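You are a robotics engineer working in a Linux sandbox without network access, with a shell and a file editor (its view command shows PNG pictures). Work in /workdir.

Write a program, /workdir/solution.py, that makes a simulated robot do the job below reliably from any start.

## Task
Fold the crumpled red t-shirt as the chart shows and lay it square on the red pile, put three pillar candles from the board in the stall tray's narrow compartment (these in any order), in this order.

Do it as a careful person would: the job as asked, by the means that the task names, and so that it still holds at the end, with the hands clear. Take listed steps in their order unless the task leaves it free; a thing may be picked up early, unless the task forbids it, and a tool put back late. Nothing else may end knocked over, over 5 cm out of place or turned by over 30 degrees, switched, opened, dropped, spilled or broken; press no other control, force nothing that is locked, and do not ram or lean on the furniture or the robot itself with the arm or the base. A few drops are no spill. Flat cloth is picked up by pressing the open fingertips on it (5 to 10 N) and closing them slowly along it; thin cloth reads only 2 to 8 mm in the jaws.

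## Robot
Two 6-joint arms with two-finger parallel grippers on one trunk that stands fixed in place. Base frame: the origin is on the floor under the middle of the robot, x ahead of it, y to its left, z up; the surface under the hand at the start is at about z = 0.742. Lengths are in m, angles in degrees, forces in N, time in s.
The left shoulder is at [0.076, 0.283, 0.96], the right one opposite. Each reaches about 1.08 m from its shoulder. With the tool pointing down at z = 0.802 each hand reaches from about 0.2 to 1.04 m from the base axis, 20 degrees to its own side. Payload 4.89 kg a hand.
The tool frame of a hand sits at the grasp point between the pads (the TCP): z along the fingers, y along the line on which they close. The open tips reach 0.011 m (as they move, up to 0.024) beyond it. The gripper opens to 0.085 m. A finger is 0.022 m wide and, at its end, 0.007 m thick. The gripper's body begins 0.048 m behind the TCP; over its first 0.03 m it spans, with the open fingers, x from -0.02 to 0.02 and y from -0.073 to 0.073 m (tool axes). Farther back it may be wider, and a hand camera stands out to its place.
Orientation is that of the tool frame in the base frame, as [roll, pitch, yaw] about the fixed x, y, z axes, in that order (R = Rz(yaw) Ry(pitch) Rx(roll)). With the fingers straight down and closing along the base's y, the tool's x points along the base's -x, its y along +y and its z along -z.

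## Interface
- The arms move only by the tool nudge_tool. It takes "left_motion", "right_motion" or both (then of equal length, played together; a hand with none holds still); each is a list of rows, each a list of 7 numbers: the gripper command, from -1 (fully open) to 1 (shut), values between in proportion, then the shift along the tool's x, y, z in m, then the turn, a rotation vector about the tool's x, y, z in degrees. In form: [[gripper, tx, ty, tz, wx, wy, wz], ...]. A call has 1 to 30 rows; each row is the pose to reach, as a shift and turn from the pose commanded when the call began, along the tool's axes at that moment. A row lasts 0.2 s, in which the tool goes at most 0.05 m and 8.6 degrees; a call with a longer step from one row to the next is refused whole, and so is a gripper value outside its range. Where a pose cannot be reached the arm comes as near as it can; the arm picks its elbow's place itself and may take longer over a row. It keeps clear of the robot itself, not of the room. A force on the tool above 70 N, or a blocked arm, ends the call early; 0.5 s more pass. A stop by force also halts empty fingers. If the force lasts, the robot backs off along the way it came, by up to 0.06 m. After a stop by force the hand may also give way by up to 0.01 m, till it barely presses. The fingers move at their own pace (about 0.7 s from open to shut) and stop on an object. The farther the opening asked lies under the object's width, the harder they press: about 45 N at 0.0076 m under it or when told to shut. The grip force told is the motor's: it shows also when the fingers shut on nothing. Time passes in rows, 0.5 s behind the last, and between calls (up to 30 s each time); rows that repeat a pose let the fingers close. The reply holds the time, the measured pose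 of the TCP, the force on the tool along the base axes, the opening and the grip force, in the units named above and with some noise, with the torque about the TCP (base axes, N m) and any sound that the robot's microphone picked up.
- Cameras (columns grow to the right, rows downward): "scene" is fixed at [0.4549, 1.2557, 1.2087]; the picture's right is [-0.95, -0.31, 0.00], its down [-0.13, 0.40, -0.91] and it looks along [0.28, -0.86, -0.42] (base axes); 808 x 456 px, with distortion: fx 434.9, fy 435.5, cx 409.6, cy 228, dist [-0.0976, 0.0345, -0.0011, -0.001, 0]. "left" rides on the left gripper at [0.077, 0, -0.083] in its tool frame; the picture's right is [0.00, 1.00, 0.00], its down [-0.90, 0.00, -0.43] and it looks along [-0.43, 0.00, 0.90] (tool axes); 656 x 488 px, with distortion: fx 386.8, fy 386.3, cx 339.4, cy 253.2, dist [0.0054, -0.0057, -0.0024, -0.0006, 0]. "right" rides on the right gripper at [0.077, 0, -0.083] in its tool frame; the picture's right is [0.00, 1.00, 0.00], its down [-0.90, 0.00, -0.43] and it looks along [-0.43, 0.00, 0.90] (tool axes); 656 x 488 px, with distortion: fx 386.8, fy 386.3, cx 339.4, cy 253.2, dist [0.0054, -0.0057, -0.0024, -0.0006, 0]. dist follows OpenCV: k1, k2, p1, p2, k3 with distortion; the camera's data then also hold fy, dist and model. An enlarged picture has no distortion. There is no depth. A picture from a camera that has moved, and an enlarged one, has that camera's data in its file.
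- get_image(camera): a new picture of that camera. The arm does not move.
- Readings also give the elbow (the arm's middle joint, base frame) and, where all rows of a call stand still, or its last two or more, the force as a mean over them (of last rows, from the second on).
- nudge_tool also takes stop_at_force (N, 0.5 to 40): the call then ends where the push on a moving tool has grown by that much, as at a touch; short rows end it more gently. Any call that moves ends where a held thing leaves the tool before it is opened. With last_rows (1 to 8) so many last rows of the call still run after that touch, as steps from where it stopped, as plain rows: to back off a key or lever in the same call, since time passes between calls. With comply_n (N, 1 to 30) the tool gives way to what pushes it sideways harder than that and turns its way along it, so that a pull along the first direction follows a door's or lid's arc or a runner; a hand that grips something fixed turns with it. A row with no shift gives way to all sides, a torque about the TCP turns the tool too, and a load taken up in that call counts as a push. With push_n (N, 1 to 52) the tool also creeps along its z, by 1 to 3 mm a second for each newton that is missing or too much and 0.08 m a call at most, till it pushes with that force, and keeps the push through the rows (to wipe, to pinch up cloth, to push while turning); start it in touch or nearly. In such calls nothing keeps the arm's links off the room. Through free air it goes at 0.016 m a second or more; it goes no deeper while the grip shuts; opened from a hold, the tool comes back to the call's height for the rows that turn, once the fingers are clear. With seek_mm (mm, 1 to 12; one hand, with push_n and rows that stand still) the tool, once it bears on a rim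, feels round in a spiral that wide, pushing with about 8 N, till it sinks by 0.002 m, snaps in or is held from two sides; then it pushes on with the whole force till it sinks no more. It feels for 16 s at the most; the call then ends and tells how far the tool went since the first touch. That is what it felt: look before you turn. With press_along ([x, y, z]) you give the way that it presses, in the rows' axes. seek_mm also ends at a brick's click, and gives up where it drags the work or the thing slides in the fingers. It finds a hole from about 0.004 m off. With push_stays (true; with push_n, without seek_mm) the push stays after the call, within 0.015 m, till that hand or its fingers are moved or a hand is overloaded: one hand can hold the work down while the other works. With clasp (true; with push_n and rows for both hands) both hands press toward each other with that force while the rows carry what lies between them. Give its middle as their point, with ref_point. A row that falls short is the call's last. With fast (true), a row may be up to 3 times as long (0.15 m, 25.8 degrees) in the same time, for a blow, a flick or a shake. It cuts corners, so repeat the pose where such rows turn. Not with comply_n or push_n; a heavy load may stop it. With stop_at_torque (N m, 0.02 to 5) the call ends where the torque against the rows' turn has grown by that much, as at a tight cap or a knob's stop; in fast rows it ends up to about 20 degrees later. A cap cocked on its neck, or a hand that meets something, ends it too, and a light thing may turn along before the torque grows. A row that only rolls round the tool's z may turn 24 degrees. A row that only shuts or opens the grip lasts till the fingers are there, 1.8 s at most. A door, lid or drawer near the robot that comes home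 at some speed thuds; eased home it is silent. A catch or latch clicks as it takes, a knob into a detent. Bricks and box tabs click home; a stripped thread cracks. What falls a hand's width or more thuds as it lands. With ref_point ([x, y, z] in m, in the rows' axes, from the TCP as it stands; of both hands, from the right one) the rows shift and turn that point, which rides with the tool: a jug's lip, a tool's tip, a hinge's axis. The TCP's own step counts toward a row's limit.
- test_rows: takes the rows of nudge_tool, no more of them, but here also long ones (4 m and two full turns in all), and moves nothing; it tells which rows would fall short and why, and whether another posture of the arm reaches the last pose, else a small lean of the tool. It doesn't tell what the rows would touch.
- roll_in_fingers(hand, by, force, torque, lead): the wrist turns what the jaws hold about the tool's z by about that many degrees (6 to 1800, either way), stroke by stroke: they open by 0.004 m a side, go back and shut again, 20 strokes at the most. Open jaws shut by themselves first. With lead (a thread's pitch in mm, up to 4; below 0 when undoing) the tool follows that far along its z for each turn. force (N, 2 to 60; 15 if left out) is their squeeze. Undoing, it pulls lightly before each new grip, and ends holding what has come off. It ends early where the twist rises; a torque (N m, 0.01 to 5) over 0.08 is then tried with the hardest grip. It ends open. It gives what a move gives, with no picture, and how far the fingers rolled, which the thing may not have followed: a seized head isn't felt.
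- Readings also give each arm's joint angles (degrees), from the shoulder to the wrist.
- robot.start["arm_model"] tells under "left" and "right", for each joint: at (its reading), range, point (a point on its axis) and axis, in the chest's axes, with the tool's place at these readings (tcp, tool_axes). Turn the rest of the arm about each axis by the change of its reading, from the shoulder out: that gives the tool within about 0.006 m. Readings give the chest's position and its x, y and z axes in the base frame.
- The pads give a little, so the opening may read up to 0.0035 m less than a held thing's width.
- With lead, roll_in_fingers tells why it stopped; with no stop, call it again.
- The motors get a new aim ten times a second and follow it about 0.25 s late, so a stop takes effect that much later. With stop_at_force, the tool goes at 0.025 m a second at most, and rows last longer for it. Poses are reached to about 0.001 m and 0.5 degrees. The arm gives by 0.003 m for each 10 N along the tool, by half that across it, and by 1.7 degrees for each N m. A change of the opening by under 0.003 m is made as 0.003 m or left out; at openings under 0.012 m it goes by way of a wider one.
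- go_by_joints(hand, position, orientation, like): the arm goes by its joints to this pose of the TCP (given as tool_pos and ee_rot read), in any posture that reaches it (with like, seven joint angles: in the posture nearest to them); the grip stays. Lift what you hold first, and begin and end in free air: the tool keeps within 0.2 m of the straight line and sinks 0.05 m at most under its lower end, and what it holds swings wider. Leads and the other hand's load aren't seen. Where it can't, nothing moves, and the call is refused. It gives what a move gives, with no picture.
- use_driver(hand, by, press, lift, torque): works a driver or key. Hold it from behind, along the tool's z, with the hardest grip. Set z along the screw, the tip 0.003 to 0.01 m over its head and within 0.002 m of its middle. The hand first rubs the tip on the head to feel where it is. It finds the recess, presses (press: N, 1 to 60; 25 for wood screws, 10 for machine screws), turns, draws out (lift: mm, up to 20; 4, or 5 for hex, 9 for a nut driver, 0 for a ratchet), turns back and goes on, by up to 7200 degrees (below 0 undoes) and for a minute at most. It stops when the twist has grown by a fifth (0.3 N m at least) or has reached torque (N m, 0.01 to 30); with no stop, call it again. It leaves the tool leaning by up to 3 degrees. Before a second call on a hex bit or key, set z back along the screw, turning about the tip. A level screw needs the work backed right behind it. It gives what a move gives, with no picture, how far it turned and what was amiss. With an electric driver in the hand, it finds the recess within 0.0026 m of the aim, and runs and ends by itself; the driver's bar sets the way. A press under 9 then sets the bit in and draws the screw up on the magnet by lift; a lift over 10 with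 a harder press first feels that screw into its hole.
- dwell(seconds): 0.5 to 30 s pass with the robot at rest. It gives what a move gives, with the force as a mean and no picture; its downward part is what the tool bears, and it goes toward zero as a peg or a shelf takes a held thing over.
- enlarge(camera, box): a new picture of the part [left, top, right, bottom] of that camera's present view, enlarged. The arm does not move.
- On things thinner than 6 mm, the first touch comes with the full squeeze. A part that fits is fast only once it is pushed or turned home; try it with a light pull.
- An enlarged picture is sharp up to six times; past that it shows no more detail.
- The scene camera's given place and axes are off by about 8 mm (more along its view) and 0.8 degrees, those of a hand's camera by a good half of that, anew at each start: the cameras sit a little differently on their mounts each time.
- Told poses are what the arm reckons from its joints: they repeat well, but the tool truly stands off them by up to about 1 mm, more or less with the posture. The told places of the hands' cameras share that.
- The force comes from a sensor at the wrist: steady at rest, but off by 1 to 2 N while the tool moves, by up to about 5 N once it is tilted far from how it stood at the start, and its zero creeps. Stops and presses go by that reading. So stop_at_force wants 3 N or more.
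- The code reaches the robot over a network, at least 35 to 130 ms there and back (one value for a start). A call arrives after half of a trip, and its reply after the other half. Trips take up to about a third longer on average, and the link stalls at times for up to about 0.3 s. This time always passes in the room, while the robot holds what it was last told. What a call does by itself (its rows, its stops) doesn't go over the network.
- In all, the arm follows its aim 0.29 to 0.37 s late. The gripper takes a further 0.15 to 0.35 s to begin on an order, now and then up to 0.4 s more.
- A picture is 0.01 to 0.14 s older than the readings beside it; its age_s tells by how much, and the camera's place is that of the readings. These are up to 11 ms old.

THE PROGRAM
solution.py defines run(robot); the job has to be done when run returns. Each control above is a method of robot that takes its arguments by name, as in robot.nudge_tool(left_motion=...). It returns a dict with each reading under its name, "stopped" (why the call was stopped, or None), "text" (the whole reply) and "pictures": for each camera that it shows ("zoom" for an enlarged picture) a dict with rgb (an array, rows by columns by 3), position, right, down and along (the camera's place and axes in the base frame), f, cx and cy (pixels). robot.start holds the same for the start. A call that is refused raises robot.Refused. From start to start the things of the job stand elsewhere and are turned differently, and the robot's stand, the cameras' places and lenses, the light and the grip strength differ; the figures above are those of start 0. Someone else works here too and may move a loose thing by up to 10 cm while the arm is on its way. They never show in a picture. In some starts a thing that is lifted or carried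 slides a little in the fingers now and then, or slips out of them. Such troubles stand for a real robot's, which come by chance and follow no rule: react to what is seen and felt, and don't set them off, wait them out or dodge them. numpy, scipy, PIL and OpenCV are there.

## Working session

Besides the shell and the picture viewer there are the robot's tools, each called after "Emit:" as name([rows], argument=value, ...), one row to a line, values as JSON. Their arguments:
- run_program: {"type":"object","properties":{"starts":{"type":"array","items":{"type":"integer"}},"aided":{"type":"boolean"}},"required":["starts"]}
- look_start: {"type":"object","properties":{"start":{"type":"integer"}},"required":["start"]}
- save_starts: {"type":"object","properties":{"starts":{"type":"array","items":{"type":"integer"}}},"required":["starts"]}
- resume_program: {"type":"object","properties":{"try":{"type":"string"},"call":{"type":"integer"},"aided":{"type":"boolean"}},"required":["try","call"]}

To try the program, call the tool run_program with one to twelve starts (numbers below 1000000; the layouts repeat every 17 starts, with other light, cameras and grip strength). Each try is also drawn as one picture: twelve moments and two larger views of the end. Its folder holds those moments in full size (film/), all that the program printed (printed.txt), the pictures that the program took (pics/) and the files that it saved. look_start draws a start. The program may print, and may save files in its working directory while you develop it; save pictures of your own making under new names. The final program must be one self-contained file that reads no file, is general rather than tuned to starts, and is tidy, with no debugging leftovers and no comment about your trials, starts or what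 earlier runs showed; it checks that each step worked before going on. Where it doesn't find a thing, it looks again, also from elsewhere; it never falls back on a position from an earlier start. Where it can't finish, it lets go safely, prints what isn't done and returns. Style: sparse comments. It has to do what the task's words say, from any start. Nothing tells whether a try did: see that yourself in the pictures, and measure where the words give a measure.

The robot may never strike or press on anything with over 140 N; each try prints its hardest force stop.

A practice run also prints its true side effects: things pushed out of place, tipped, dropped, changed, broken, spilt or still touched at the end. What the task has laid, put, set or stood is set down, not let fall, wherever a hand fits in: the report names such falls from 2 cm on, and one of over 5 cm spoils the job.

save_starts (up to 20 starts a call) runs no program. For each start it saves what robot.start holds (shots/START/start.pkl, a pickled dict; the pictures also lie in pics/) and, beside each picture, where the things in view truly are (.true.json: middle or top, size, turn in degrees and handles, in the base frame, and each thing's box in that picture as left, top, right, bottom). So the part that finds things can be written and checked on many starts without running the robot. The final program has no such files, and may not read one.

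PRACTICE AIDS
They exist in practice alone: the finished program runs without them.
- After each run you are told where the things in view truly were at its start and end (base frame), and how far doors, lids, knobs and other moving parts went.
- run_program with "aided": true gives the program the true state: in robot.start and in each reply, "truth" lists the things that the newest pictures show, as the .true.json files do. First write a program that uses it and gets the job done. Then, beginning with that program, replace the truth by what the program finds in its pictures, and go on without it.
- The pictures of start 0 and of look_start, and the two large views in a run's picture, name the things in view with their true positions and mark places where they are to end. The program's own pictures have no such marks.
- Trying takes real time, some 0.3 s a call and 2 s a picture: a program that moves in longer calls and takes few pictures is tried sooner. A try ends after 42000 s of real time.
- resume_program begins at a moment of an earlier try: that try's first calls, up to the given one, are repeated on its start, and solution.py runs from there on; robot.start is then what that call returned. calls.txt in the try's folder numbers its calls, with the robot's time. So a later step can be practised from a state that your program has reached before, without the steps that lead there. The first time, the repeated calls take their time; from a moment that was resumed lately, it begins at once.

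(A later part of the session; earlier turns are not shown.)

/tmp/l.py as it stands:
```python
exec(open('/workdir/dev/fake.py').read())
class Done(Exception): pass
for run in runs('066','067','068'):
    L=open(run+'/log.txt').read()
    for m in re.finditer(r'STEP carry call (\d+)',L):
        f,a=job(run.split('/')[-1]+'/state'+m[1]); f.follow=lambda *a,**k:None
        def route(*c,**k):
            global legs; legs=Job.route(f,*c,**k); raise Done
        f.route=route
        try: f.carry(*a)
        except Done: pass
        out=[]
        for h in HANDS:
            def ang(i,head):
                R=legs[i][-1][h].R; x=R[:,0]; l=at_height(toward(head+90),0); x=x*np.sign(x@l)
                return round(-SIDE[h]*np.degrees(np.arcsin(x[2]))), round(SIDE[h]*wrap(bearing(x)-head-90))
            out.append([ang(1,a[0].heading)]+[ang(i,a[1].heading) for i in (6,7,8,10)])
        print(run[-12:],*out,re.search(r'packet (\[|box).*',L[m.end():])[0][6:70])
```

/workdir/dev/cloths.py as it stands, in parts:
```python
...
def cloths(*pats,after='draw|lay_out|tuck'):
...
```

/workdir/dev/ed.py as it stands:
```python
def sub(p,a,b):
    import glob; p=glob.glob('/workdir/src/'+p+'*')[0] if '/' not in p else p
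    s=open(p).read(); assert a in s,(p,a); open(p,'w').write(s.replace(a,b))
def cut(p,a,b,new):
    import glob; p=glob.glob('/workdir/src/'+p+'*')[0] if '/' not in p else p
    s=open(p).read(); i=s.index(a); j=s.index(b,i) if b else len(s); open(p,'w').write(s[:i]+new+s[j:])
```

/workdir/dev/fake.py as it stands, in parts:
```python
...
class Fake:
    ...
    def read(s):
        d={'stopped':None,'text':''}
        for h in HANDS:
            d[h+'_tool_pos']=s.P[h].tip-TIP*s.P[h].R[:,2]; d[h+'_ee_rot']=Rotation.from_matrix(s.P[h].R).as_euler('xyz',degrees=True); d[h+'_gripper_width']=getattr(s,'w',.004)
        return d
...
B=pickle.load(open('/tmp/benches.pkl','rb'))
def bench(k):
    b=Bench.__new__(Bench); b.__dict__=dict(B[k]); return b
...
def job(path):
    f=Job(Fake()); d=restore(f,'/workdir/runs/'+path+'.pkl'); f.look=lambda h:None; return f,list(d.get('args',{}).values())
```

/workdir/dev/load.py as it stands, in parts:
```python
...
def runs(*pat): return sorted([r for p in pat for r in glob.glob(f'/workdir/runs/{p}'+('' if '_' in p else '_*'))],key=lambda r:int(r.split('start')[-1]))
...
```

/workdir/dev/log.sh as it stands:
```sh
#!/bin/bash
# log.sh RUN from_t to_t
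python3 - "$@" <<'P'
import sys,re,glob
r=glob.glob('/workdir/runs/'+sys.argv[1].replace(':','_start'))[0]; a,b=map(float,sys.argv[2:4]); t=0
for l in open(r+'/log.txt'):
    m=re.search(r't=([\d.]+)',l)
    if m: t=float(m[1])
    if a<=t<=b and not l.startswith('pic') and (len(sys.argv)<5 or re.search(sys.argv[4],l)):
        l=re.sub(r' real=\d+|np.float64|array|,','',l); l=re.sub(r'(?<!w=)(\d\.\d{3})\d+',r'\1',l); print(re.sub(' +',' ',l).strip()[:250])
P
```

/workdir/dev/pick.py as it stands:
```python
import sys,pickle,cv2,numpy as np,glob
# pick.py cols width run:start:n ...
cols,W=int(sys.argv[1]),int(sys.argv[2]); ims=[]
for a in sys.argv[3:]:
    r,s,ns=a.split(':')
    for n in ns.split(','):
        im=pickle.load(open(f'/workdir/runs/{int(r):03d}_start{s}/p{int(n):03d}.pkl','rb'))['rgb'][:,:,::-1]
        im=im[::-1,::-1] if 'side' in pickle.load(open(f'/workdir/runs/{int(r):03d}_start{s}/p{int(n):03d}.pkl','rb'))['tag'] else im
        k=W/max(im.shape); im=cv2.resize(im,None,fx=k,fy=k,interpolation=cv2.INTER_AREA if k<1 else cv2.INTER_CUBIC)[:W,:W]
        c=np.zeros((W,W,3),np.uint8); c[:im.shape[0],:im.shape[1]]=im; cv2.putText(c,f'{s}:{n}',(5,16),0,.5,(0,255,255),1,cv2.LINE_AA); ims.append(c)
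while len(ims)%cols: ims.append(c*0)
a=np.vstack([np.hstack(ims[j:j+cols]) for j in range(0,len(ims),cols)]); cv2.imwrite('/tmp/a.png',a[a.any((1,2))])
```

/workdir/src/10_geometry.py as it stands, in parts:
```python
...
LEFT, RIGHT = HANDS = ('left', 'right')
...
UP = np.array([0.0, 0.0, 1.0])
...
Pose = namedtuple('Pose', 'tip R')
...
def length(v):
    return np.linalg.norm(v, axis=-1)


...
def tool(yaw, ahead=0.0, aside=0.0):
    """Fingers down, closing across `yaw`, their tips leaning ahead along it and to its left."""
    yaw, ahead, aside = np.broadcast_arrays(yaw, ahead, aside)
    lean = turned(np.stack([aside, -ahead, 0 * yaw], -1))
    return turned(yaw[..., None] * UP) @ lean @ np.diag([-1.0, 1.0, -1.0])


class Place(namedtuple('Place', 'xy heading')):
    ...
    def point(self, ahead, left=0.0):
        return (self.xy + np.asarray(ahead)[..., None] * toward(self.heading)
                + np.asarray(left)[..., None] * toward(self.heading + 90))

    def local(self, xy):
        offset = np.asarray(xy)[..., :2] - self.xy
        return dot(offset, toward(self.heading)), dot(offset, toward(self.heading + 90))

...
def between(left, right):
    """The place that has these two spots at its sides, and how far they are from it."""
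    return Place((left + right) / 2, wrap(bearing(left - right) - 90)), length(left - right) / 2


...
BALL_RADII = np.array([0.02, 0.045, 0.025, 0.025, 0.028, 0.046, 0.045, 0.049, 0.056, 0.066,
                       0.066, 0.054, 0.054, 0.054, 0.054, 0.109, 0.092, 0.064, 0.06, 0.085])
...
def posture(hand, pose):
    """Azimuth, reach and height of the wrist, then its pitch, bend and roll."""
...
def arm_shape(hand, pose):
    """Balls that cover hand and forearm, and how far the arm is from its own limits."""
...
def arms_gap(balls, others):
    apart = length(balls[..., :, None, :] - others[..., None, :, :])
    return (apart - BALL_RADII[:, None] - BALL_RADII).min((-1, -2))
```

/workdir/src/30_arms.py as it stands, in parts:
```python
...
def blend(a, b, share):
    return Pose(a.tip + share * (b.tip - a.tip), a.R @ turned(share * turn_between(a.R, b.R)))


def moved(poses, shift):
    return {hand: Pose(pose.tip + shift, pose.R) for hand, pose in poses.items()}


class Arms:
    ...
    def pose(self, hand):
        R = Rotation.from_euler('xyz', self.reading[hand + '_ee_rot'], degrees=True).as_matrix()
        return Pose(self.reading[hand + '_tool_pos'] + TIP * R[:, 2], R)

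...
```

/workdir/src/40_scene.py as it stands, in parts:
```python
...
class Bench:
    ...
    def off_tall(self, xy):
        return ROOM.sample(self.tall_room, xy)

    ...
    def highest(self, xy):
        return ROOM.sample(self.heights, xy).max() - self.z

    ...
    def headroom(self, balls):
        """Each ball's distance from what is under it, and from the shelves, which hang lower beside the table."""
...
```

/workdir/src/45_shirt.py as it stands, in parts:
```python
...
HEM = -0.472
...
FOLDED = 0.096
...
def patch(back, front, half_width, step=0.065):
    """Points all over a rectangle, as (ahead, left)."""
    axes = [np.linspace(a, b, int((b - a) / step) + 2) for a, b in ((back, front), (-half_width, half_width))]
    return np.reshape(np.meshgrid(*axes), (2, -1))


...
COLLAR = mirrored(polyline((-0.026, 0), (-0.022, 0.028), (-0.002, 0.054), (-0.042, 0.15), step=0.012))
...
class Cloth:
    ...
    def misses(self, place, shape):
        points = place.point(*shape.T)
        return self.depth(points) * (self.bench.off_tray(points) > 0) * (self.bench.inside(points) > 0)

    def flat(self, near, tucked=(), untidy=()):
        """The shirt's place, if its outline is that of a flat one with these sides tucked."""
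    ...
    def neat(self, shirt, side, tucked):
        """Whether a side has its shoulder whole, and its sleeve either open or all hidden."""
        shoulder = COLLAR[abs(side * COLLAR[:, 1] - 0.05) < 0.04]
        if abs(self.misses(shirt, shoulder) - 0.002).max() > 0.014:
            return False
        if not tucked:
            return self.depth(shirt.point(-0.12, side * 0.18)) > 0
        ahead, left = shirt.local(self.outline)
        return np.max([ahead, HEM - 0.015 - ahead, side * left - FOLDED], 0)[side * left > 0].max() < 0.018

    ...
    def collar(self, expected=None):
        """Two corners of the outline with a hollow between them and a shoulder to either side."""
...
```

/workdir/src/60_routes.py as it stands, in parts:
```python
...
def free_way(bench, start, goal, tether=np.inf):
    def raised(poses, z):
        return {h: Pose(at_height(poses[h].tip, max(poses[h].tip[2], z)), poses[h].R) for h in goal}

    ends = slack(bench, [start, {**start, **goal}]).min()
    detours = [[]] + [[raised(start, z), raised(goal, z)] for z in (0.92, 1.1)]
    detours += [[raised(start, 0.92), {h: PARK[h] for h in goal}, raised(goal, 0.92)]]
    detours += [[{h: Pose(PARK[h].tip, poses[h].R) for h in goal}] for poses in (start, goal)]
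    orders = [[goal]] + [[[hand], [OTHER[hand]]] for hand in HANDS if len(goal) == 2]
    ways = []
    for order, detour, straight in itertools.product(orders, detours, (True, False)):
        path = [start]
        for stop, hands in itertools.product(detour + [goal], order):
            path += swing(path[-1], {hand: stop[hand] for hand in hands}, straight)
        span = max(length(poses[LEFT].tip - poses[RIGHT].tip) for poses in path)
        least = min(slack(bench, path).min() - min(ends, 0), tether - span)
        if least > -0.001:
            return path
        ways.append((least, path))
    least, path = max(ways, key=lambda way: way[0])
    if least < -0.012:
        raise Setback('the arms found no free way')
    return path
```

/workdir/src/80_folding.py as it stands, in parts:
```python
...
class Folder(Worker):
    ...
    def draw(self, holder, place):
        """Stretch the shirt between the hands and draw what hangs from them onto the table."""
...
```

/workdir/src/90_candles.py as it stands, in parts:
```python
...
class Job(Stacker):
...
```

View /tmp/a.png

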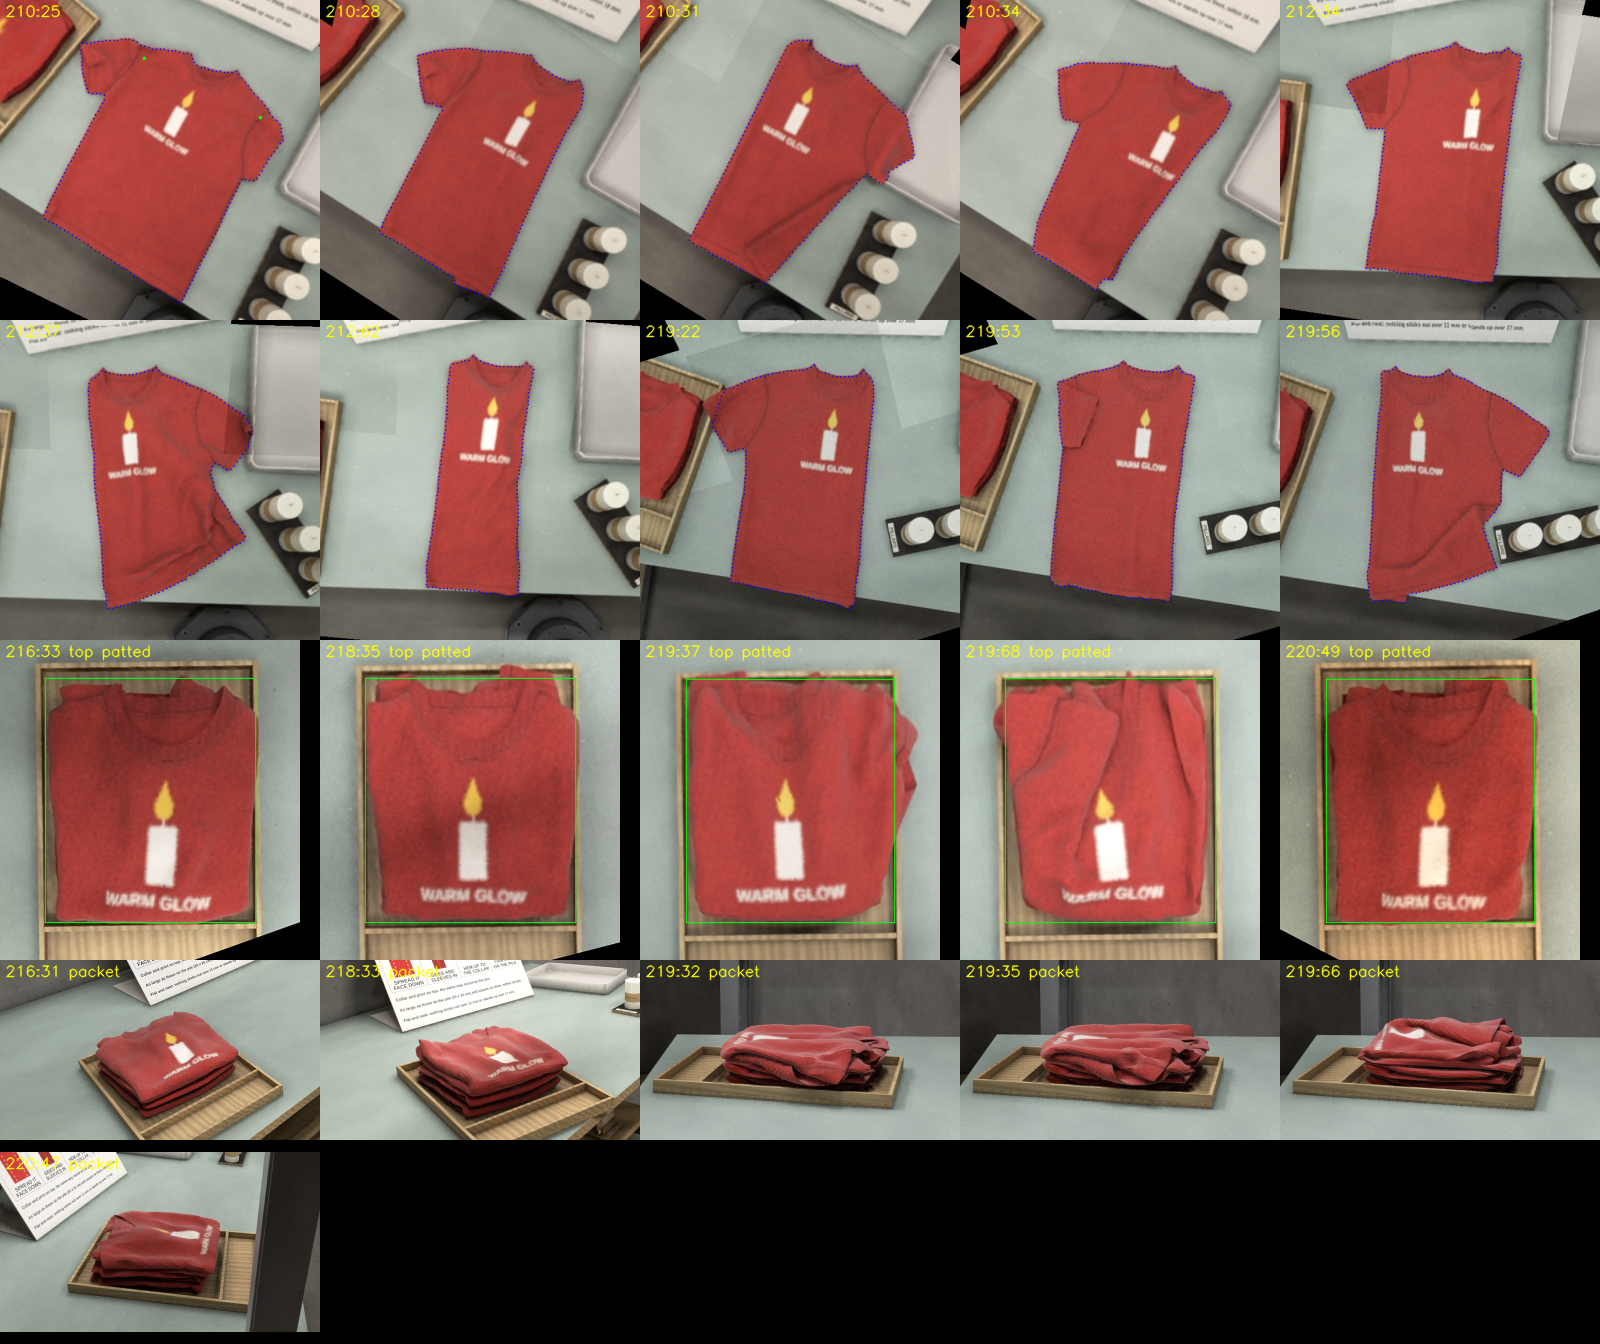

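```bash
cd /workdir; cat dev/cloths.py dev/fake.py dev/packets.py; cat > /tmp/g.py <<'E'
exec(open('/workdir/dev/cloths.py').read())
for n,step,c,near,tucked in cloths('055','059','062','066','067','068','070','071',after='lay_out|tuck'):
    if step=='lay_out':
        k=c.collar(near); near=k.place if k else near
    s=c.flat(near,tucked)
    if not s: continue
    o=[]
    for side in (1,-1):
        m=c.misses(s,COLLAR[abs(side*COLLAR[:,1]-.05)<.04])-.002; a,l=s.local(c.outline)
        o+=[round(1000*m.min()),round(1000*m.max()),round(1000*np.max([a,HEM-.015-a,side*l-FOLDED],0)[side*l>0].max()) if side in tucked else 0]
    if max(map(abs,o))>11: print(n,step[:3],tucked,o)
E
python3 /tmp/g.py
```

```text
exec(open('/workdir/dev/load.py').read())
def _rich(x):
    if isinstance(x, tuple) and len(x) == 3 and isinstance(x[0], str) and x[0] == '@':
        try: return globals()[x[1]](*map(_rich, x[2]))
        except Exception: return None
    if isinstance(x, dict): return {k: _rich(v) for k, v in x.items()}
    return x
def state(path):
    d=_rich(pickle.load(open(path,'rb'))); b=Bench.__new__(Bench); b.__dict__=d['bench']; return b,d
def cloths(*pats,after='draw|lay_out|tuck'):
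    for run in runs(*pats):
        step=None; ps=[]; tucked=[]
        for l in open(run+'/log.txt'):
            m=re.match(r'STEP (\w+) call (\d+)',l)
            if m:
                step=m[1]; f=f'{run}/state{m[2]}.pkl'
                if not os.path.exists(f): step=None; continue
                b,d=state(f)
                if not hasattr(b,'top'): b.top=Box(Place(np.array([.8,0]),0),2,2)
                if step=='tuck': tucked=([] if d['args'].get(3) else tucked)+[d['args'][1]]
                elif step in('lay_out','draw'): tucked=[]
            m=re.match(r'pic (\d+)',l)
            if m: ps.append(int(m[1]))
            if l.startswith('  collar') and step and re.fullmatch(after,step):
                P=[pickle.load(open(f'{run}/p{n:03d}.pkl','rb')) for n in ps[-2:]]
                a=d['args']; near=after_tuck(a[0],a[1],a[2]) if step=='tuck' else a[1]
                b.shirt=near.point(-.2)
                V=[View(p,d['mounts'][p['cam']],d['tints'][p['cam']]) for p in P]
                c=Cloth(V,b); c.views=V; c.truth=truth(P[-1:]).get('red t-shirt')
                yield f"{run.split('/')[-1].replace('_start',':')}:{ps[-1]+1}",step,c,near,list(tucked)
def ortho(c,place,a=.3,l=.3,cell=.002,pts=()):
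    g=Grid(place,a,l,cell); P=at_height(g.xy,c.bench.z+.005); im=np.zeros(g.shape+(3,),np.uint8)
    for v in c.views[::-1]:
        m=v.shows(P); im[m]=cv2.remap(v.rgb,v.project(P).astype(np.float32),None,1)[m]
    for Q,col,r in pts:
        for q in g.index(Q).T: cv2.circle(im,(int(q[1]+.5),int(q[0]+.5)),r,col,-1)
    return im
exec(open('/workdir/dev/load.py').read())
class Fake:
    class Refused(Exception): pass
    def __init__(s):
        s.P=dict(PARK); s.t=0; s.start=s.read()
    def read(s):
        d={'stopped':None,'text':''}
        for h in HANDS:
            d[h+'_tool_pos']=s.P[h].tip-TIP*s.P[h].R[:,2]; d[h+'_ee_rot']=Rotation.from_matrix(s.P[h].R).as_euler('xyz',degrees=True); d[h+'_gripper_width']=getattr(s,'w',.004)
        return d
    def nudge_tool(s,**kw):
        path=None
        for h in HANDS:
            if h+'_motion' in kw:
                rows=np.array(kw[h+'_motion']); p,R=s.P[h]; tcp=p-TIP*R[:,2]
                assert length(np.diff(np.vstack([[0,0,0],rows[:,1:4]]),axis=0)).max()<.05
                path=path or [dict(s.P) for _ in rows]
                for st,r in zip(path,rows):
                    R1=R@turned(r[4:]); st[h]=Pose(tcp+R@r[1:4]+TIP*R1[:,2],R1)
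        s.P=path[-1]; s.t+=.2*len(path)+.5
        m=slack(None,path).min()
        if m<-.004: st=path[slack(None,path).argmin()]; print('   SLACK %.3f'%m,[(st[h].tip.round(2),posture(h,st[h]).round(2),arm_shape(h,st[h])[1]) for h in HANDS],sys._getframe(2).f_code.co_name,sys._getframe(3).f_code.co_name)
        return s.read()
_route=best_route
def best_route(*a,**k):
    t0=time.time(); legs=_route(*a,**k)
    if 'V' in os.environ: print('  ',sys._getframe(2).f_code.co_name,'%.1fs'%(time.time()-t0),*[f"{h[0]}: {legs[1][-1][h].tip[:2].round(2)} yaw {bearing(legs[1][-1][h].R[:,1])-90:.0f} leans {[int(np.degrees(np.arccos(min(1,-l[-1][h].R[2,2])))+.5) for l in legs]}" for h in legs[0][0]])
    return legs
B=pickle.load(open('/tmp/benches.pkl','rb'))
def bench(k):
    b=Bench.__new__(Bench); b.__dict__=dict(B[k]); return b
exec('def _plain'+open('/workdir/dev/debug.py').read().split('def _plain')[1].split('import traceback')[0])
def job(path):
    f=Job(Fake()); d=restore(f,'/workdir/runs/'+path+'.pkl'); f.look=lambda h:None; return f,list(d.get('args',{}).values())
exec(open('/workdir/dev/cloths.py').read())
def packets(*pats):
    for run in runs(*pats):
        b=None
        for l in open(run+'/log.txt'):
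            m=re.match(r'STEP (square_up|drag) call (\d+)',l)
            if m: b,d=state(f'{run}/state{m[2]}.pkl')
            m=re.match(r'pic (\d+) (left|right) .*square_up',l)
            if m and b is not None and hasattr(b,'top'):
                p=pickle.load(open(f'{run}/p{int(m[1]):03d}.pkl','rb')); V=[View(p,d['mounts'][p['cam']],d['tints'][p['cam']])]
                c=Cloth(V,b,True); c.views=V
                yield f"{run.split('/')[-1].replace('_start',':')}:{m[1]}",c,b.stall.pile
055:123:31 lay [] [-19, -6, 0, -4, 0, 0]
055:123:45 tuc [1, -1] [-7, 5, 9, -3, 9, 13]
055:128:25 tuc [-1, 1] [-10, 1, 15, -5, 5, 4]
059:137:27 tuc [-1, 1] [-8, 5, 15, -4, 5, 5]
059:141:29 lay [] [-17, 6, 0, -1, 8, 0]
059:141:32 tuc [-1] [-8, 9, 0, 3, 12, 6]
062:154:27 tuc [-1, 1] [-6, 0, 23, -3, 1, 7]
062:161:21 lay [] [-12, 2, 0, -2, 4, 0]
066:173:24 tuc [1] [-6, 6, 5, -3, 12, 0]
066:177:21 lay [] [-14, -5, 0, -9, -1, 0]
066:177:24 tuc [-1] [-9, 3, 0, -12, -1, 4]
066:179:24 tuc [-1] [-9, 11, 0, -13, 2, 8]
068:187:31 lay [] [-14, 1, 0, -2, 7, 0]
068:187:37 tuc [-1, 1] [-12, 1, 2, -3, 4, 1]
068:188:21 lay [] [-4, 4, 0, -12, 2, 0]
068:188:24 tuc [1] [-3, 11, 4, -4, 16, 0]
068:192:38 tuc [1] [-14, -1, 14, -7, 6, 0]
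068:192:44 tuc [-1] [-14, 8, 0, -11, 5, 6]
068:195:21 lay [] [-7, 4, 0, -20, 6, 0]
071:204:50 lay [] [-14, 10, 0, -13, 12, 0]
070:208:21 lay [] [-12, -3, 0, -6, 0, 0]
070:208:27 tuc [1, -1] [-9, 2, 13, -2, 6, 2]
071:210:28 tuc [-1] [-5, 10, 0, -14, 3, 9]
071:210:46 tuc [-1] [-12, 9, 0, -2, 9, 3]
071:210:82 lay [] [-2, 6, 0, -15, 3, 0]
071:212:31 lay [] [-16, 1, 0, -2, 5, 0]
071:212:34 tuc [-1] [-6, 15, 0, -4, 9, 4]
071:212:59 tuc [-1] [-5, 15, 0, -2, 13, 6]
070:214:27 tuc [-1, 1] [-4, 5, 13, -5, 5, 2]
070:215:24 tuc [1] [-11, 5, 2, -4, 14, 0]
071:216:24 tuc [1] [-3, 9, 4, -3, 13, 0]
070:217:72 tuc [1] [-2, 10, 1, -5, 12, 0]
071:219:22 tuc [-1] [-12, 9, 0, -13, 0, 13]
071:219:25 tuc [1] [-8, 6, 3, -10, 12, 0]
071:219:28 tuc [1, -1] [-9, 2, 4, -12, 6, 2]
071:219:59 tuc [1] [-13, 3, 5, -9, 11, 0]
071:220:38 tuc [1] [-6, 6, 2, -6, 12, 0]
```

```bash
cd /workdir; python3 dev/pick.py 5 320 071:219:28,50,59,62 071:220:21,24,27,35 071:209:29,54; sed -i "s/runs('066','067','068')/runs('070','071')/" /tmp/l.py; python3 /tmp/l.py | cut -c1-170; dev/log.sh 071:219 655 700 carry | cut -c1-200
```

```text
070_start208 [(0, 0), (10, 0), (10, 0), (10, -1), (10, -3)] [(20, 0), (30, -3), (30, -3), (29, -6), (28, -9)]  box [235 192] ext [248 201] at [-5 -1] 1.9 out 10 print [-4
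070_start214 [(0, 0), (9, -3), (10, -3), (10, -3), (9, -3)] [(20, 0), (30, -3), (30, -3), (29, -6), (28, -9)]  box [237 199] ext [252 208] at [ 0 -2] 0.7 out 12 print [-4
070_start215 [(10, 0), (20, -2), (20, -2), (20, -4), (19, -5)] [(10, 0), (20, -4), (20, -4), (19, -5), (18, -7)]  box [231 195] ext [246 209] at [-4 -1] -1.3 out 12 print
071_start216 [(0, 0), (10, 0), (10, 0), (10, -1), (10, -3)] [(20, -15), (28, -24), (29, -21), (28, -24), (27, -26)]  box [234 197] ext [248 210] at [ 0 -1] -1.0 out 12 pr
070_start217 [(0, 0), (10, 0), (10, 1), (10, 0), (10, -1)] [(20, 0), (30, -3), (30, -3), (29, -6), (27, -11)]  box [237 203] ext [256 215] at [ 3 -3] 2.6 out 17 print [-6
070_start217 [(0, 0), (10, 0), (10, 1), (10, 0), (10, -1)] [(20, 0), (30, -3), (30, -3), (29, -6), (27, -11)]  box [237 198] ext [250 209] at [-1  1] 0.4 out 10 print [-5
071_start218 [(10, 0), (20, -2), (20, -2), (20, -4), (19, -5)] [(10, 0), (19, -5), (20, -4), (19, -5), (18, -7)]  box [238 199] ext [255 212] at [ 4 -5] 2.8 out 12 print 
071_start219 [(10, 0), (18, -7), (19, -5), (19, -5), (18, -7)] [(20, 0), (28, -9), (29, -6), (28, -9), (27, -11)]  box [239 212] ext [249 232] at [  2 -10] -0.1 out 14 pr
071_start219 [(10, 0), (18, -7), (19, -5), (19, -5), (18, -7)] [(20, 0), (28, -9), (29, -6), (28, -9), (27, -11)]  box [235 193] ext [248 211] at [-2  4] 3.5 out 14 print
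071_start220 [(0, 0), (10, 0), (10, 1), (10, 0), (10, -1)] [(20, 0), (30, -3), (30, -3), (29, -6), (27, -11)]  box [235 197] ext [246 210] at [-2 -4] 1.8 out 9 print [-57
[carry/pinch/travel] t=662.3 l: p=[0.812 -0.103 0.836] F=[-1.2 1.2 -0.7] w=0.046 r: p=[0.806 -0.229 0.839] F=[0.2 0.3 -0.1] w=0.0465
[carry/pinch/follow] t=664.2 l: p=[0.811 -0.103 0.776] F=[-1.2 0.8 0.4] w=0.046 r: p=[0.806 -0.228 0.776] F=[0.2 0.2 0.4] w=0.0465
[stack/carry/pinch] t=665.5 l: p=[0.811 -0.103 0.772] F=[-1.16 1.32 2.13] w=0.0465 r: p=[0.805 -0.226 0.770] F=[0.42 0.19 0.7] w=0.0465
[stack/carry/pinch] t=671.4 l: p=[0.811 -0.104 0.773] F=[-1.69 1.55 5.56] w=0.0037 r: p=[0.806 -0.225 0.771] F=[-0.86 0.18 6.5] w=0.0037
[stack/carry/follow] t=674.5 l: p=[0.803 -0.102 1.111] F=[-0.9 0.9 -1.4] w=0.0037 r: p=[0.801 -0.231 1.112] F=[0.1 0.7 -0.3] w=0.0037
[stack/carry/follow] t=678.4 l: p=[1.017 0.183 1.107] F=[-1.6 3.5 -1.1] w=0.0032 r: p=[0.971 0.060 1.108] F=[0.6 0.8 0.2] w=0.0037
[stack/carry/follow] t=685.9 l: p=[0.864 0.244 0.926] F=[-0.8 2.5 -0.5] w=0.0032 r: p=[0.818 0.120 0.923] F=[0.3 0.8 0.3] w=0.0037
[stack/carry/follow] t=689.4 l: p=[0.785 0.273 0.825] F=[-0.9 3.1 -0.3] w=0.0037 r: p=[0.739 0.148 0.823] F=[0.7 0.8 1.0] w=0.0037
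[stack/carry/release] t=691.9 l: p=[0.759 0.282 0.939] F=[-1.1 3.4 -1.0] w=0.0205 r: p=[0.712 0.158 0.938] F=[0.9 0.2 0.3] w=0.0196
```

View /tmp/a.png

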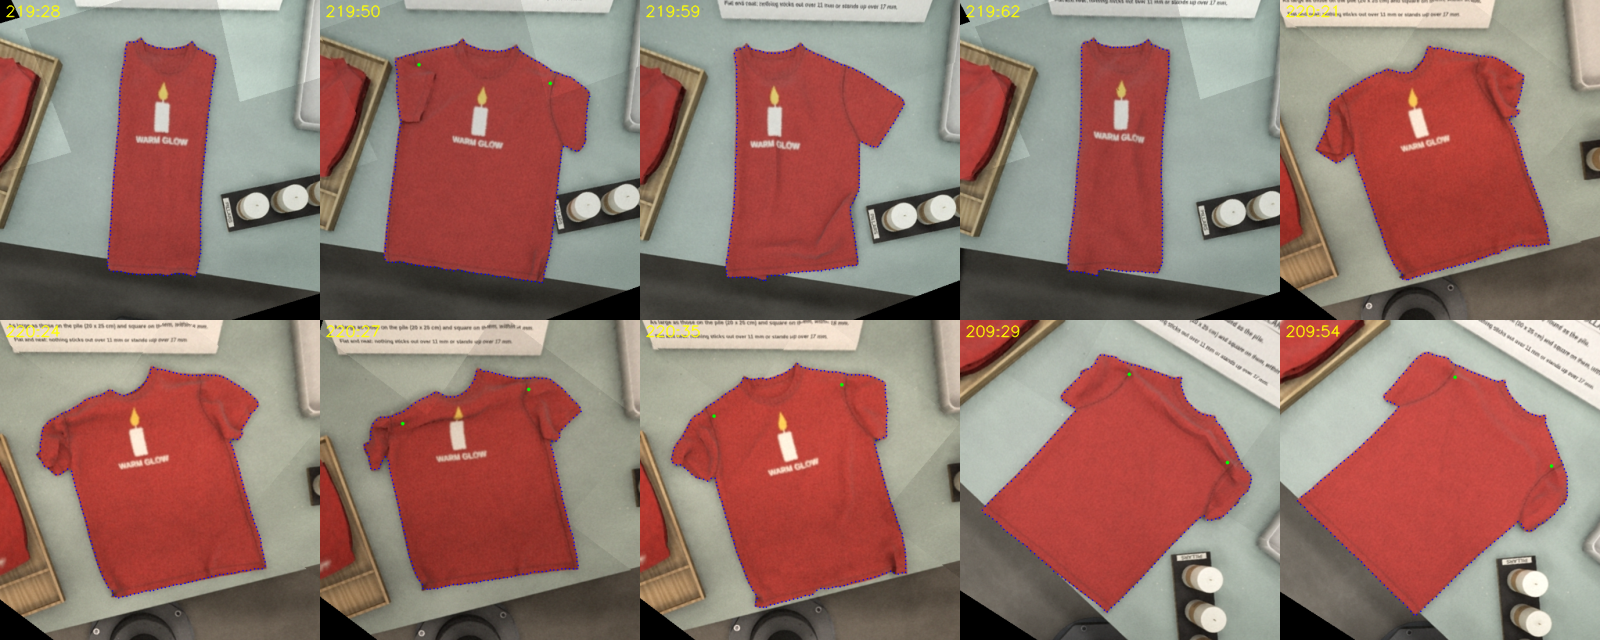

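```bash
cd /workdir; cat > /tmp/h.py <<'E'
exec(open('/workdir/dev/fake.py').read())
class Done(Exception): pass
def legs_of(run,step,i):
    L=open('/workdir/runs/'+run+'/log.txt').read(); m=list(re.finditer(r'STEP %s call (\d+)'%step,L))[i]
    f,a=job(run+'/state'+m[1]); out=[]
    def route(*c,**k):
        out.append(Job.route(f,*c,**k)); raise Done
    f.route=route
    try: getattr(f,step)(*a)
    except Done: pass
    return f,a,out[0]
E
cat > /tmp/h1.py <<'E'
exec(open('/tmp/h.py').read())
for run in runs('070','071'):
    run=run.split('/')[-1]
    try: f,a,legs=legs_of(run,'carry',0)
    except IndexError: continue
    o=[]
    for leg in legs[2:7]:
        p,_=between(leg[-1][LEFT].tip[:2],leg[-1][RIGHT].tip[:2]); P=p.point(*patch(-.03,.03,.1,.01)); o.append((round(1000*f.bench.off_tall(P).min()),round(1000*f.bench.highest(P))))
    print(run,o)
f,a,legs=legs_of('071_start204','tuck',1)
for leg in legs:
  for st in leg:
    A,Bb=(arm_shape(h,st[h])[0] for h in HANDS); d=length(A[:,None]-Bb)-BALL_RADII[:,None]-BALL_RADII; i=np.unravel_index(d.argmin(),d.shape); print(i,d.min().round(3),[posture(h,st[h]).round(2) for h in HANDS])
E
python3 /tmp/h1.py; grep -B7 -A1 'NOTE the arms found no free' runs/071_start209/log.txt | cut -c1-220 | grep -v '^pic' | head -30; python3 -c "
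import cv2,glob; f=sorted(glob.glob('runs/071_start219/film/*')); print(f)"
```

```text
070_start208 [(124, 0), (213, 67), (236, 67), (229, 67), (229, 67)]
070_start214 [(102, 0), (193, 67), (189, 67), (166, 67), (166, 67)]
070_start215 [(131, 0), (214, 67), (180, 67), (146, 67), (146, 67)]
071_start216 [(173, 0), (196, 0), (160, 67), (143, 67), (143, 67)]
070_start217 [(166, 0), (216, 67), (196, 67), (177, 67), (177, 67)]
071_start218 [(100, 0), (193, 67), (246, 67), (224, 67), (224, 67)]
071_start219 [(87, 0), (208, 0), (157, 67), (129, 67), (129, 67)]
071_start220 [(212, 0), (192, 67), (156, 67), (116, 67), (116, 67)]
(np.int64(18), np.int64(8)) 0.048 [array([ 4.24,  0.76,  0.12,  0.  ,  0.  , 12.52]), array([  64.44,    0.8 ,   -0.06,   27.22,  -55.79, -121.88])]
(np.int64(16), np.int64(9)) 0.027 [array([ 4.24,  0.76,  0.05,  0.  ,  0.  , 12.52]), array([  60.84,    0.8 ,   -0.04,   16.65,  -36.91, -116.47])]
(np.int64(15), np.int64(7)) 0.058 [array([-1.39,  0.76,  0.14,  0.  ,  0.  ,  6.89]), array([  38.79,    0.65,    0.03,   25.54,   33.54, -125.11])]
(np.int64(15), np.int64(5)) 0.04 [array([-7.02,  0.77,  0.23,  0.  ,  0.  ,  1.26]), array([  31.95,    0.59,    0.13,   13.18,   43.13, -134.53])]
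(np.int64(15), np.int64(6)) 0.051 [array([-7.02,  0.77,  0.2 ,  0.  ,  0.  ,  1.26]), array([  34.05,    0.62,    0.14,    6.24,   35.58, -135.66])]
(np.int64(15), np.int64(8)) 0.058 [array([-1.1 ,  0.76,  0.12,  0.  ,  0.  ,  7.19]), array([  38.86,    0.7 ,    0.05,    9.62,   34.92, -129.82])]
(np.int64(15), np.int64(8)) 0.06 [array([1.52, 0.76, 0.09, 0.  , 0.  , 9.81]), array([  40.74,    0.73,    0.02,   10.9 ,   34.58, -127.57])]
(np.int64(15), np.int64(8)) 0.058 [array([ 4.45,  0.77,  0.07,  0.  ,  0.  , 12.73]), array([  42.69,    0.77,   -0.01,   12.2 ,   34.19, -125.26])]
(np.int64(15), np.int64(8)) 0.058 [array([ 5.09,  0.77,  0.06,  0.  ,  0.  , 13.38]), array([  43.1 ,    0.78,   -0.01,   12.48,   34.11, -124.78])]
(np.int64(15), np.int64(8)) 0.048 [array([ 6.69,  0.77,  0.07,  0.  ,  0.  , 14.97]), array([  44.09,    0.8 ,   -0.01,   13.13,   33.89, -123.61])]
(np.int64(15), np.int64(8)) 0.05 [array([ 6.05,  0.77,  0.19,  0.  ,  0.  , 14.34]), array([  40.59,    0.79,    0.07,   13.92,   48.53, -124.82])]
  route l: yaw -59 leans [0, 0]
  [take_far_end/pinch/travel] t=82.6 real=417 l: p=[0.6188, -0.1148, 0.8182] F=[0.1, -0.3, 0.1] w=0.0399
  [unfurl/take_far_end/pinch] t=86.2 real=456 l: p=[0.6199, -0.1147, 0.7591] F=[-0.3, -0.3, 2.2] w=0.0399 stopped in row 13 (left hand): the force on the tool changed by as much as was asked; the commanded pose now lies 
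  [unfurl/take_far_end/pinch] t=87.6 real=474 l: p=[0.62, -0.1148, 0.7587] F=[-0.82, 0.27, 4.97] w=0.0399
  [unfurl/take_far_end/pinch] t=93.6 real=556 l: p=[0.62, -0.115, 0.7601] F=[-0.96, -0.71, 5.74] w=0.004
STEP draw call 35 t=93.6 right Place(xy=array([0.832, 0.001]), heading=np.float64(-27.780642545762504))
  route l: yaw -28 leans [20, 20, 22, 28, 28, 28] r: yaw -13 leans [30, 32, 28, 28, 22, 22]
NOTE the arms found no free way ['place_shirt', 'fold_sides', 'spread', 'traced', 'unfurl', 'traced', 'draw', 'travel', 'free_way'] t=93.6
  [let_go/let_go] t=96.8 real=606 r: p=[0.7433, -0.3434, 1.1041] F=[-0.16, -0.24, 0.33] w=0.0287
--
  route l: yaw -54 leans [0, 0]
  [take_far_end/pinch/travel] t=267.6 real=1858 l: p=[0.6258, -0.0461, 0.8184] F=[-0.2, -0.1, 0.0] w=0.0409
  [unfurl/take_far_end/pinch] t=271.2 real=1889 l: p=[0.626, -0.0461, 0.7586] F=[-0.7, 0.1, 1.9] w=0.0409 stopped in row 13 (left hand): the force on the tool changed by as much as was asked; the commanded pose now lies 
  [unfurl/take_far_end/pinch] t=272.6 real=1902 l: p=[0.6263, -0.0462, 0.7581] F=[-1.19, 0.8, 4.7] w=0.0409
  [unfurl/take_far_end/pinch] t=278.7 real=1955 l: p=[0.6266, -0.0472, 0.7598] F=[-0.47, -1.26, 5.86] w=0.004
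STEP draw call 91 t=278.7 right Place(xy=array([0.832, 0.001]), heading=np.float64(-27.780642545762504))
  route l: yaw -28 leans [20, 20, 22, 28, 28, 28] r: yaw -15 leans [32, 32, 28, 28, 22, 22]
NOTE the arms found no free way ['place_shirt', 'fold_sides', 'spread', 'traced', 'unfurl', 'traced', 'draw', 'travel', 'free_way'] t=278.7
  [let_go/let_go] t=281.9 real=1987 r: p=[0.7415, -0.3414, 1.1075] F=[-0.17, 0.55, -0.15] w=0.0281
--
  route l: yaw -86 leans [0, 0]
  [take_far_end/pinch/travel] t=513.5 real=3558 l: p=[0.7098, -0.0007, 0.8184] F=[-0.6, 0.1, 0.5] w=0.0403
  [unfurl/take_far_end/pinch] t=516.9 real=3580 l: p=[0.7099, -0.0005, 0.7563] F=[-1.6, 0.2, 4.1] w=0.0403
  [unfurl/take_far_end/pinch] t=518.3 real=3591 l: p=[0.71, -0.0006, 0.7562] F=[-1.8, 0.37, 5.71] w=0.0409
  [unfurl/take_far_end/pinch] t=520.5 real=3608 l: p=[0.7096, -0.0009, 0.7578] F=[-1.4, 0.24, 6.2] w=0.0033
STEP draw call 168 t=520.5 right Place(xy=array([0.832, 0.001]), heading=np.float64(-27.780642545762504))
  route l: yaw -45 leans [32, 32, 32, 32, 32, 32] r: yaw -15 leans [32, 32, 28, 28, 22, 22]
NOTE the arms found no free way ['place_shirt', 'fold_sides', 'spread', 'traced', 'unfurl', 'traced', 'draw', 'travel', 'free_way'] t=520.5
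  [let_go/let_go] t=523.8 real=3636 r: p=[0.7425, -0.3391, 1.1072] F=[-0.35, 0.38, 0.67] w=0.0284
['runs/071_start219/film/00_0s.png', 'runs/071_start219/film/01_25s.png', 'runs/071_start219/film/02_64s.png', 'runs/071_start219/film/03_97s.png', 'runs/071_start219/film/04_130s.png', 'runs/071_start219/film/05_177s.png', 'runs/071_start219/film/06_256s.png', 'runs/071_start219/film/07_325s.png', 'runs/071_start219/film/08_395s.png', 'runs/071_start219/film/09_498s.png', 'runs/071_start219/film/10_662s.png', 'runs/071_start219/film/11_815s.png']
```

```bash
cd /workdir; cat /tmp/t1.py; cat > /tmp/h2.py <<'E'
exec(open('/tmp/h.py').read())
f,a=job('071_start209/state35')
p=pickle.load(open('/workdir/runs/071_start209/p014.pkl','rb'))['reading']
f.arms.reading=p; R=f.arms.pose(RIGHT)
f.robot.P={RIGHT:R,LEFT:Pose(np.array([.62,-.115,.736]),tool(-59))}; f.arms.reading=f.robot.read(); f.holding=set(HANDS)
_s=slack
def slack(b,path):
    r=_s(b,path)
    if b:
        st=path[r.argmin()]; B=[arm_shape(h,st[h]) for h in HANDS]
        print(len(path),r.argmin(),r.min().round(3),'span',round(max(length(q[LEFT].tip-q[RIGHT].tip) for q in path),3),[(x[1].round(3),b.headroom(x[0]).argmin(),b.headroom(x[0]).min().round(3)) for x in B],arms_gap(B[0][0],B[1][0]).round(3))
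        if len(path)==2: print([(q[h].tip,posture(h,q[h])) for q in path for h in HANDS])
    return r
np.set_printoptions(legacy='1.25')
f.draw(*a)
E
python3 /tmp/h2.py 2>&1 | head -24 | cut -c1-600
```

```text
exec(open('/workdir/dev/fake.py').read())
class C:
    def __init__(s,xy,h): s.outline=np.array([xy]); s.h=h; s.middle=xy
    def corners(s): return toward(np.array([s.h])),np.array([.5])
for k in map(int,sys.argv[1:] or B):
    b=bench(k)
    for h in HANDS:
        D=plan_draw(b,h);c,T=plan_trail(b,h,-32); d=distance_from(h,b.shirt)
        print(k,h,'heap %.2f'%d,'cost %.1f'%c,T.xy.round(2),round(T.heading),'draw',D.xy.round(2),round(D.heading),end=' ')
        f=Folder(Fake()); f.bench=b; f.look=lambda h:None; t0=time.time()
        try:
            xy=b.shirt-.06*toward(outward(h,b.shirt)) if d<1.08 else D.point(-.3)
            f.trail(*f.corner(C(xy,k*47.),{h:0}),T,-32); o=OTHER[h]; print('%.1fs'%(time.time()-t0))
            f.overlook(T.xy,.42,[(-.03,0)],o)
            a,dn=f.route([Station({o:at_height(T.xy,b.z+z)},T.heading,pinch=True) for z in(.06,.012)]); f.pinch(a,dn,.04,True)
            f.draw(h,D)
        except Setback as e:
            import traceback; print('   FAIL',e,[(x.name,x.lineno) for x in traceback.extract_tb(e.__traceback__)])
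        b.shirt=B[k]['shirt']
2 0 -0.008 span 0.432 [(0.09, 0, 0.004), (0.076, 10, 0.009)] 0.197
[(array([ 0.62 , -0.115,  0.736]), array([-33.7287,   0.6628,   0.042 ,   0.    ,   0.    ,  25.2713])), (array([ 0.752 , -0.3348,  1.0836]), array([-14.4324,   0.4848,   0.3216,  16.7632,  27.062 , -37.9959])), (array([0.9876, 0.1679, 0.9741]), array([-5.0692,  0.7675,  0.2322, 18.5594, -7.5881, 21.4698])), (array([ 0.8337, -0.1242,  1.2525]), array([ 16.087 ,   0.6196,   0.4778,  26.8215, -13.9688,  25.5214]))]
16 8 -0.033 span 0.432 [(0.103, 0, 0.131), (0.114, 10, -0.021)] 0.21
16 9 -0.029 span 0.432 [(0.067, 19, 0.141), (0.107, 10, -0.017)] 0.193
46 23 -0.033 span 0.432 [(0.08, 19, 0.141), (0.114, 10, -0.021)] 0.188
46 24 -0.029 span 0.432 [(0.048, 19, 0.141), (0.107, 10, -0.017)] 0.177
46 30 -0.038 span 0.432 [(-0.038, 19, 0.141), (0.027, 10, 0.041)] 0.214
46 30 -0.038 span 0.432 [(-0.038, 19, 0.141), (0.027, 10, 0.041)] 0.214
61 0 -0.008 span 0.96 [(0.09, 0, 0.004), (0.076, 10, 0.009)] 0.197
61 0 -0.008 span 0.978 [(0.09, 0, 0.004), (0.076, 10, 0.009)] 0.197
31 0 -0.008 span 0.96 [(0.09, 0, 0.004), (0.076, 10, 0.009)] 0.197
31 26 -0.041 span 1.008 [(0.117, 19, 0.141), (0.122, 10, -0.029)] 0.396
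31 15 -0.048 span 0.96 [(0.033, 19, 0.141), (-0.048, 19, 0.141)] -0.016
31 15 -0.048 span 1.034 [(0.033, 19, 0.141), (-0.048, 19, 0.141)] -0.016
31 23 -0.033 span 0.566 [(0.007, 19, 0.141), (0.114, 10, -0.021)] 0.336
31 24 -0.029 span 0.566 [(0.007, 19, 0.141), (0.107, 10, -0.017)] 0.332
91 53 -0.033 span 0.566 [(0.007, 19, 0.141), (0.114, 10, -0.021)] 0.336
91 54 -0.029 span 0.566 [(0.007, 19, 0.141), (0.107, 10, -0.017)] 0.332
91 45 -0.038 span 0.555 [(-0.038, 19, 0.141), (0.076, 10, 0.009)] 0.401
91 45 -0.038 span 0.555 [(-0.038, 19, 0.141), (0.076, 10, 0.009)] 0.401
121 0 -0.008 span 0.96 [(0.09, 0, 0.004), (0.076, 10, 0.009)] 0.197
121 0 -0.008 span 0.984 [(0.09, 0, 0.004), (0.076, 10, 0.009)] 0.197
61 0 -0.008 span 0.96 [(0.09, 0, 0.004), (0.076, 10, 0.009)] 0.197
61 56 -0.041 span 0.994 [(0.007, 19, 0.141), (0.122, 10, -0.029)] 0.396
```

```bash
cd /workdir; python3 - <<'E'
import sys; sys.path.insert(0,'dev')
from ed import *
sub('60',"""    detours += [[raised(start, 0.92), {h""","""    detours += [[moved(poses, -0.12 * UP)] for poses in (start, goal)]
    detours += [[raised(start, 0.92), {h""")
sub('45',"if abs(self.misses(shirt, shoulder) - 0.002).max() > 0.014:","if self.misses(shirt, shoulder).min() < -0.016:")
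E
python3 /tmp/h2.py 2>&1 | tail -3 | cut -c1-200; cat /tmp/t3.py; for k in $(seq 0 16); do ls -d runs/0[5-7]*/state2[0-9].pkl | awk -F'start|/' -v k=$k '$3%17==k' | tail -1; done | tr '\n' ' '
```

```text
  File "/workdir/src/80_folding.py", line 49, in check_hold
    raise Setback('the cloth is not in the fingers')
Setback: the cloth is not in the fingers
exec(open('/workdir/dev/fake.py').read())
import traceback
class Cloth:
    def __init__(s,v,b): s.b=b
    def packet(s,h): return Box(Place(s.b.shirt,h),.124,.105),-1
PL=pickle.load(open('/tmp/plans2.pkl','rb'))
for k in map(int,sys.argv[1:] or B):
    b=bench(k); f=Job(Fake()); f.bench=b; f.look=lambda h:None; f.robot.w=.006; t0=time.time()
    L,L2,s,H=PL[k]; print(k,'%.1f %.1f %.1f'%(L.cost,L2.cost,H.cost),s.xy.round(2),round(s.heading),H.tray and (H.tray.xy.round(2),round(H.tray.heading)),H.rest and (H.rest.xy.round(2),round(H.rest.heading)))
    f.see_stall=lambda beside=None: f.overlook(b.stall.tray.xy,.56,[(0,0)]); f.centre_packet=lambda:-1
    try:
        assert f.lay_out(Collar(L.flat,L.flat.point(-.06,[.14,-.14]),mirrored(np.array([SHOULDER]))),L.flat)
        f.overlook(b.shirt,.6,[(-.14,0),(.12,0)]); q=f.tuck(L.flat,L.side,L.drags,True); f.overlook(b.shirt,.6,[(-.14,0),(.12,0)]); f.tuck(q,L2.side,L2.drags,False)
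        f.stack(s); p=b.stall.pile.place; f.drag(p.shifted(.01,.01,3),p); f.return_tray()
    except (Setback,AssertionError) as e: print('   FAIL',e,[(x.name,x.lineno) for x in traceback.extract_tb(e.__traceback__)])
runs/071_start204/state21.pkl runs/068_start188/state21.pkl runs/067_start172/state21.pkl runs/066_start173/state21.pkl runs/070_start208/state21.pkl runs/071_start209/state21.pkl runs/071_start210/state27.pkl runs/066_start177/state21.pkl runs/071_start212/state21.pkl runs/066_start179/state21.pkl runs/070_start214/state21.pkl runs/070_start215/state21.pkl runs/071_start216/state21.pkl runs/070_start217/state21.pkl runs/071_start218/state21.pkl runs/071_start219/state21.pkl runs/071_start220/state21.pkl 
```

```bash
cd /workdir; cat > /tmp/h3.py <<'E'
exec(open('/tmp/h.py').read())
def dense(legs):
    P=sum(legs,[]); g=[]
    for a,b in zip(P,P[1:]):
        g.append(min(arms_gap(*(arm_shape(h,blend(a[h],b[h],s))[0] for h in HANDS)) for s in np.linspace(0,1,9)))
    return np.round(1000*np.array(g)).astype(int)
for run,i in [('071_start204',0),('071_start204',1),('068_start187',1),('071_start212',0),('071_start212',1),('071_start212',4)]:
    t=time.time(); f,a,legs=legs_of(run,'tuck',i); print(run,a[0],a[1:],'%.1fs'%(time.time()-t),dense(legs),[round(posture(RIGHT,p[RIGHT])[4]) for p in sum(legs,[])])
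E
python3 /tmp/h3.py
```

```text
071_start204 Place(xy=array([0.9816, 0.301 ]), heading=np.float64(-11.564900288275519)) [-1, array([0.0219, 0.0469]), False] 7.0s [ 42  44  57  57  65  65  70  82 100  72] [31, 27, 39, 40, 40, 29, 26, 26, 27, 27, 27]
071_start204 Place(xy=array([0.9725, 0.255 ]), heading=np.float64(-8.286041047460659)) [1, array([0., 0.]), False] 4.5s [ 27 -47  40  40  51  58  58  58  48  48] [-56, -37, 34, 43, 36, 35, 35, 34, 34, 34, 49]
068_start187 Place(xy=array([0.9722, 0.2699]), heading=np.float64(-6.143124631180297)) [1, array([0.    , 0.0027]), False] 4.4s [43  3 39 53 49 46 53 54 54 53] [-55, -36, -11, 11, 20, 19, 20, 20, 20, 26, 34]
071_start212 Place(xy=array([0.8774, 0.3682]), heading=np.float64(-14.146140279543344)) [-1, array([0.0445, 0.0909]), True] 8.0s [40 40 46 46 67 72 79 79 97 53] [21, 10, 22, 33, 33, 23, 23, 21, 22, 22, 22]
071_start212 Place(xy=array([0.8579, 0.2962]), heading=np.float64(-8.575431924480311)) [1, array([0.0781, 0.    ]), True] 8.9s [41 34 43 56 14 14 58 58 58 53 54 65 70 72 83] [17, -6, 17, 31, 44, 53, 41, 32, 27, 27, 17, 17, 17, 19, 28, 38]
071_start212 Place(xy=array([0.8612, 0.3128]), heading=np.float64(-6.660982638550203)) [1, array([0., 0.]), False] 2.8s [40 36 47 60 54 54 65 70 72 73] [17, -6, 18, 28, 28, 18, 17, 17, 17, 26, 35]
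```

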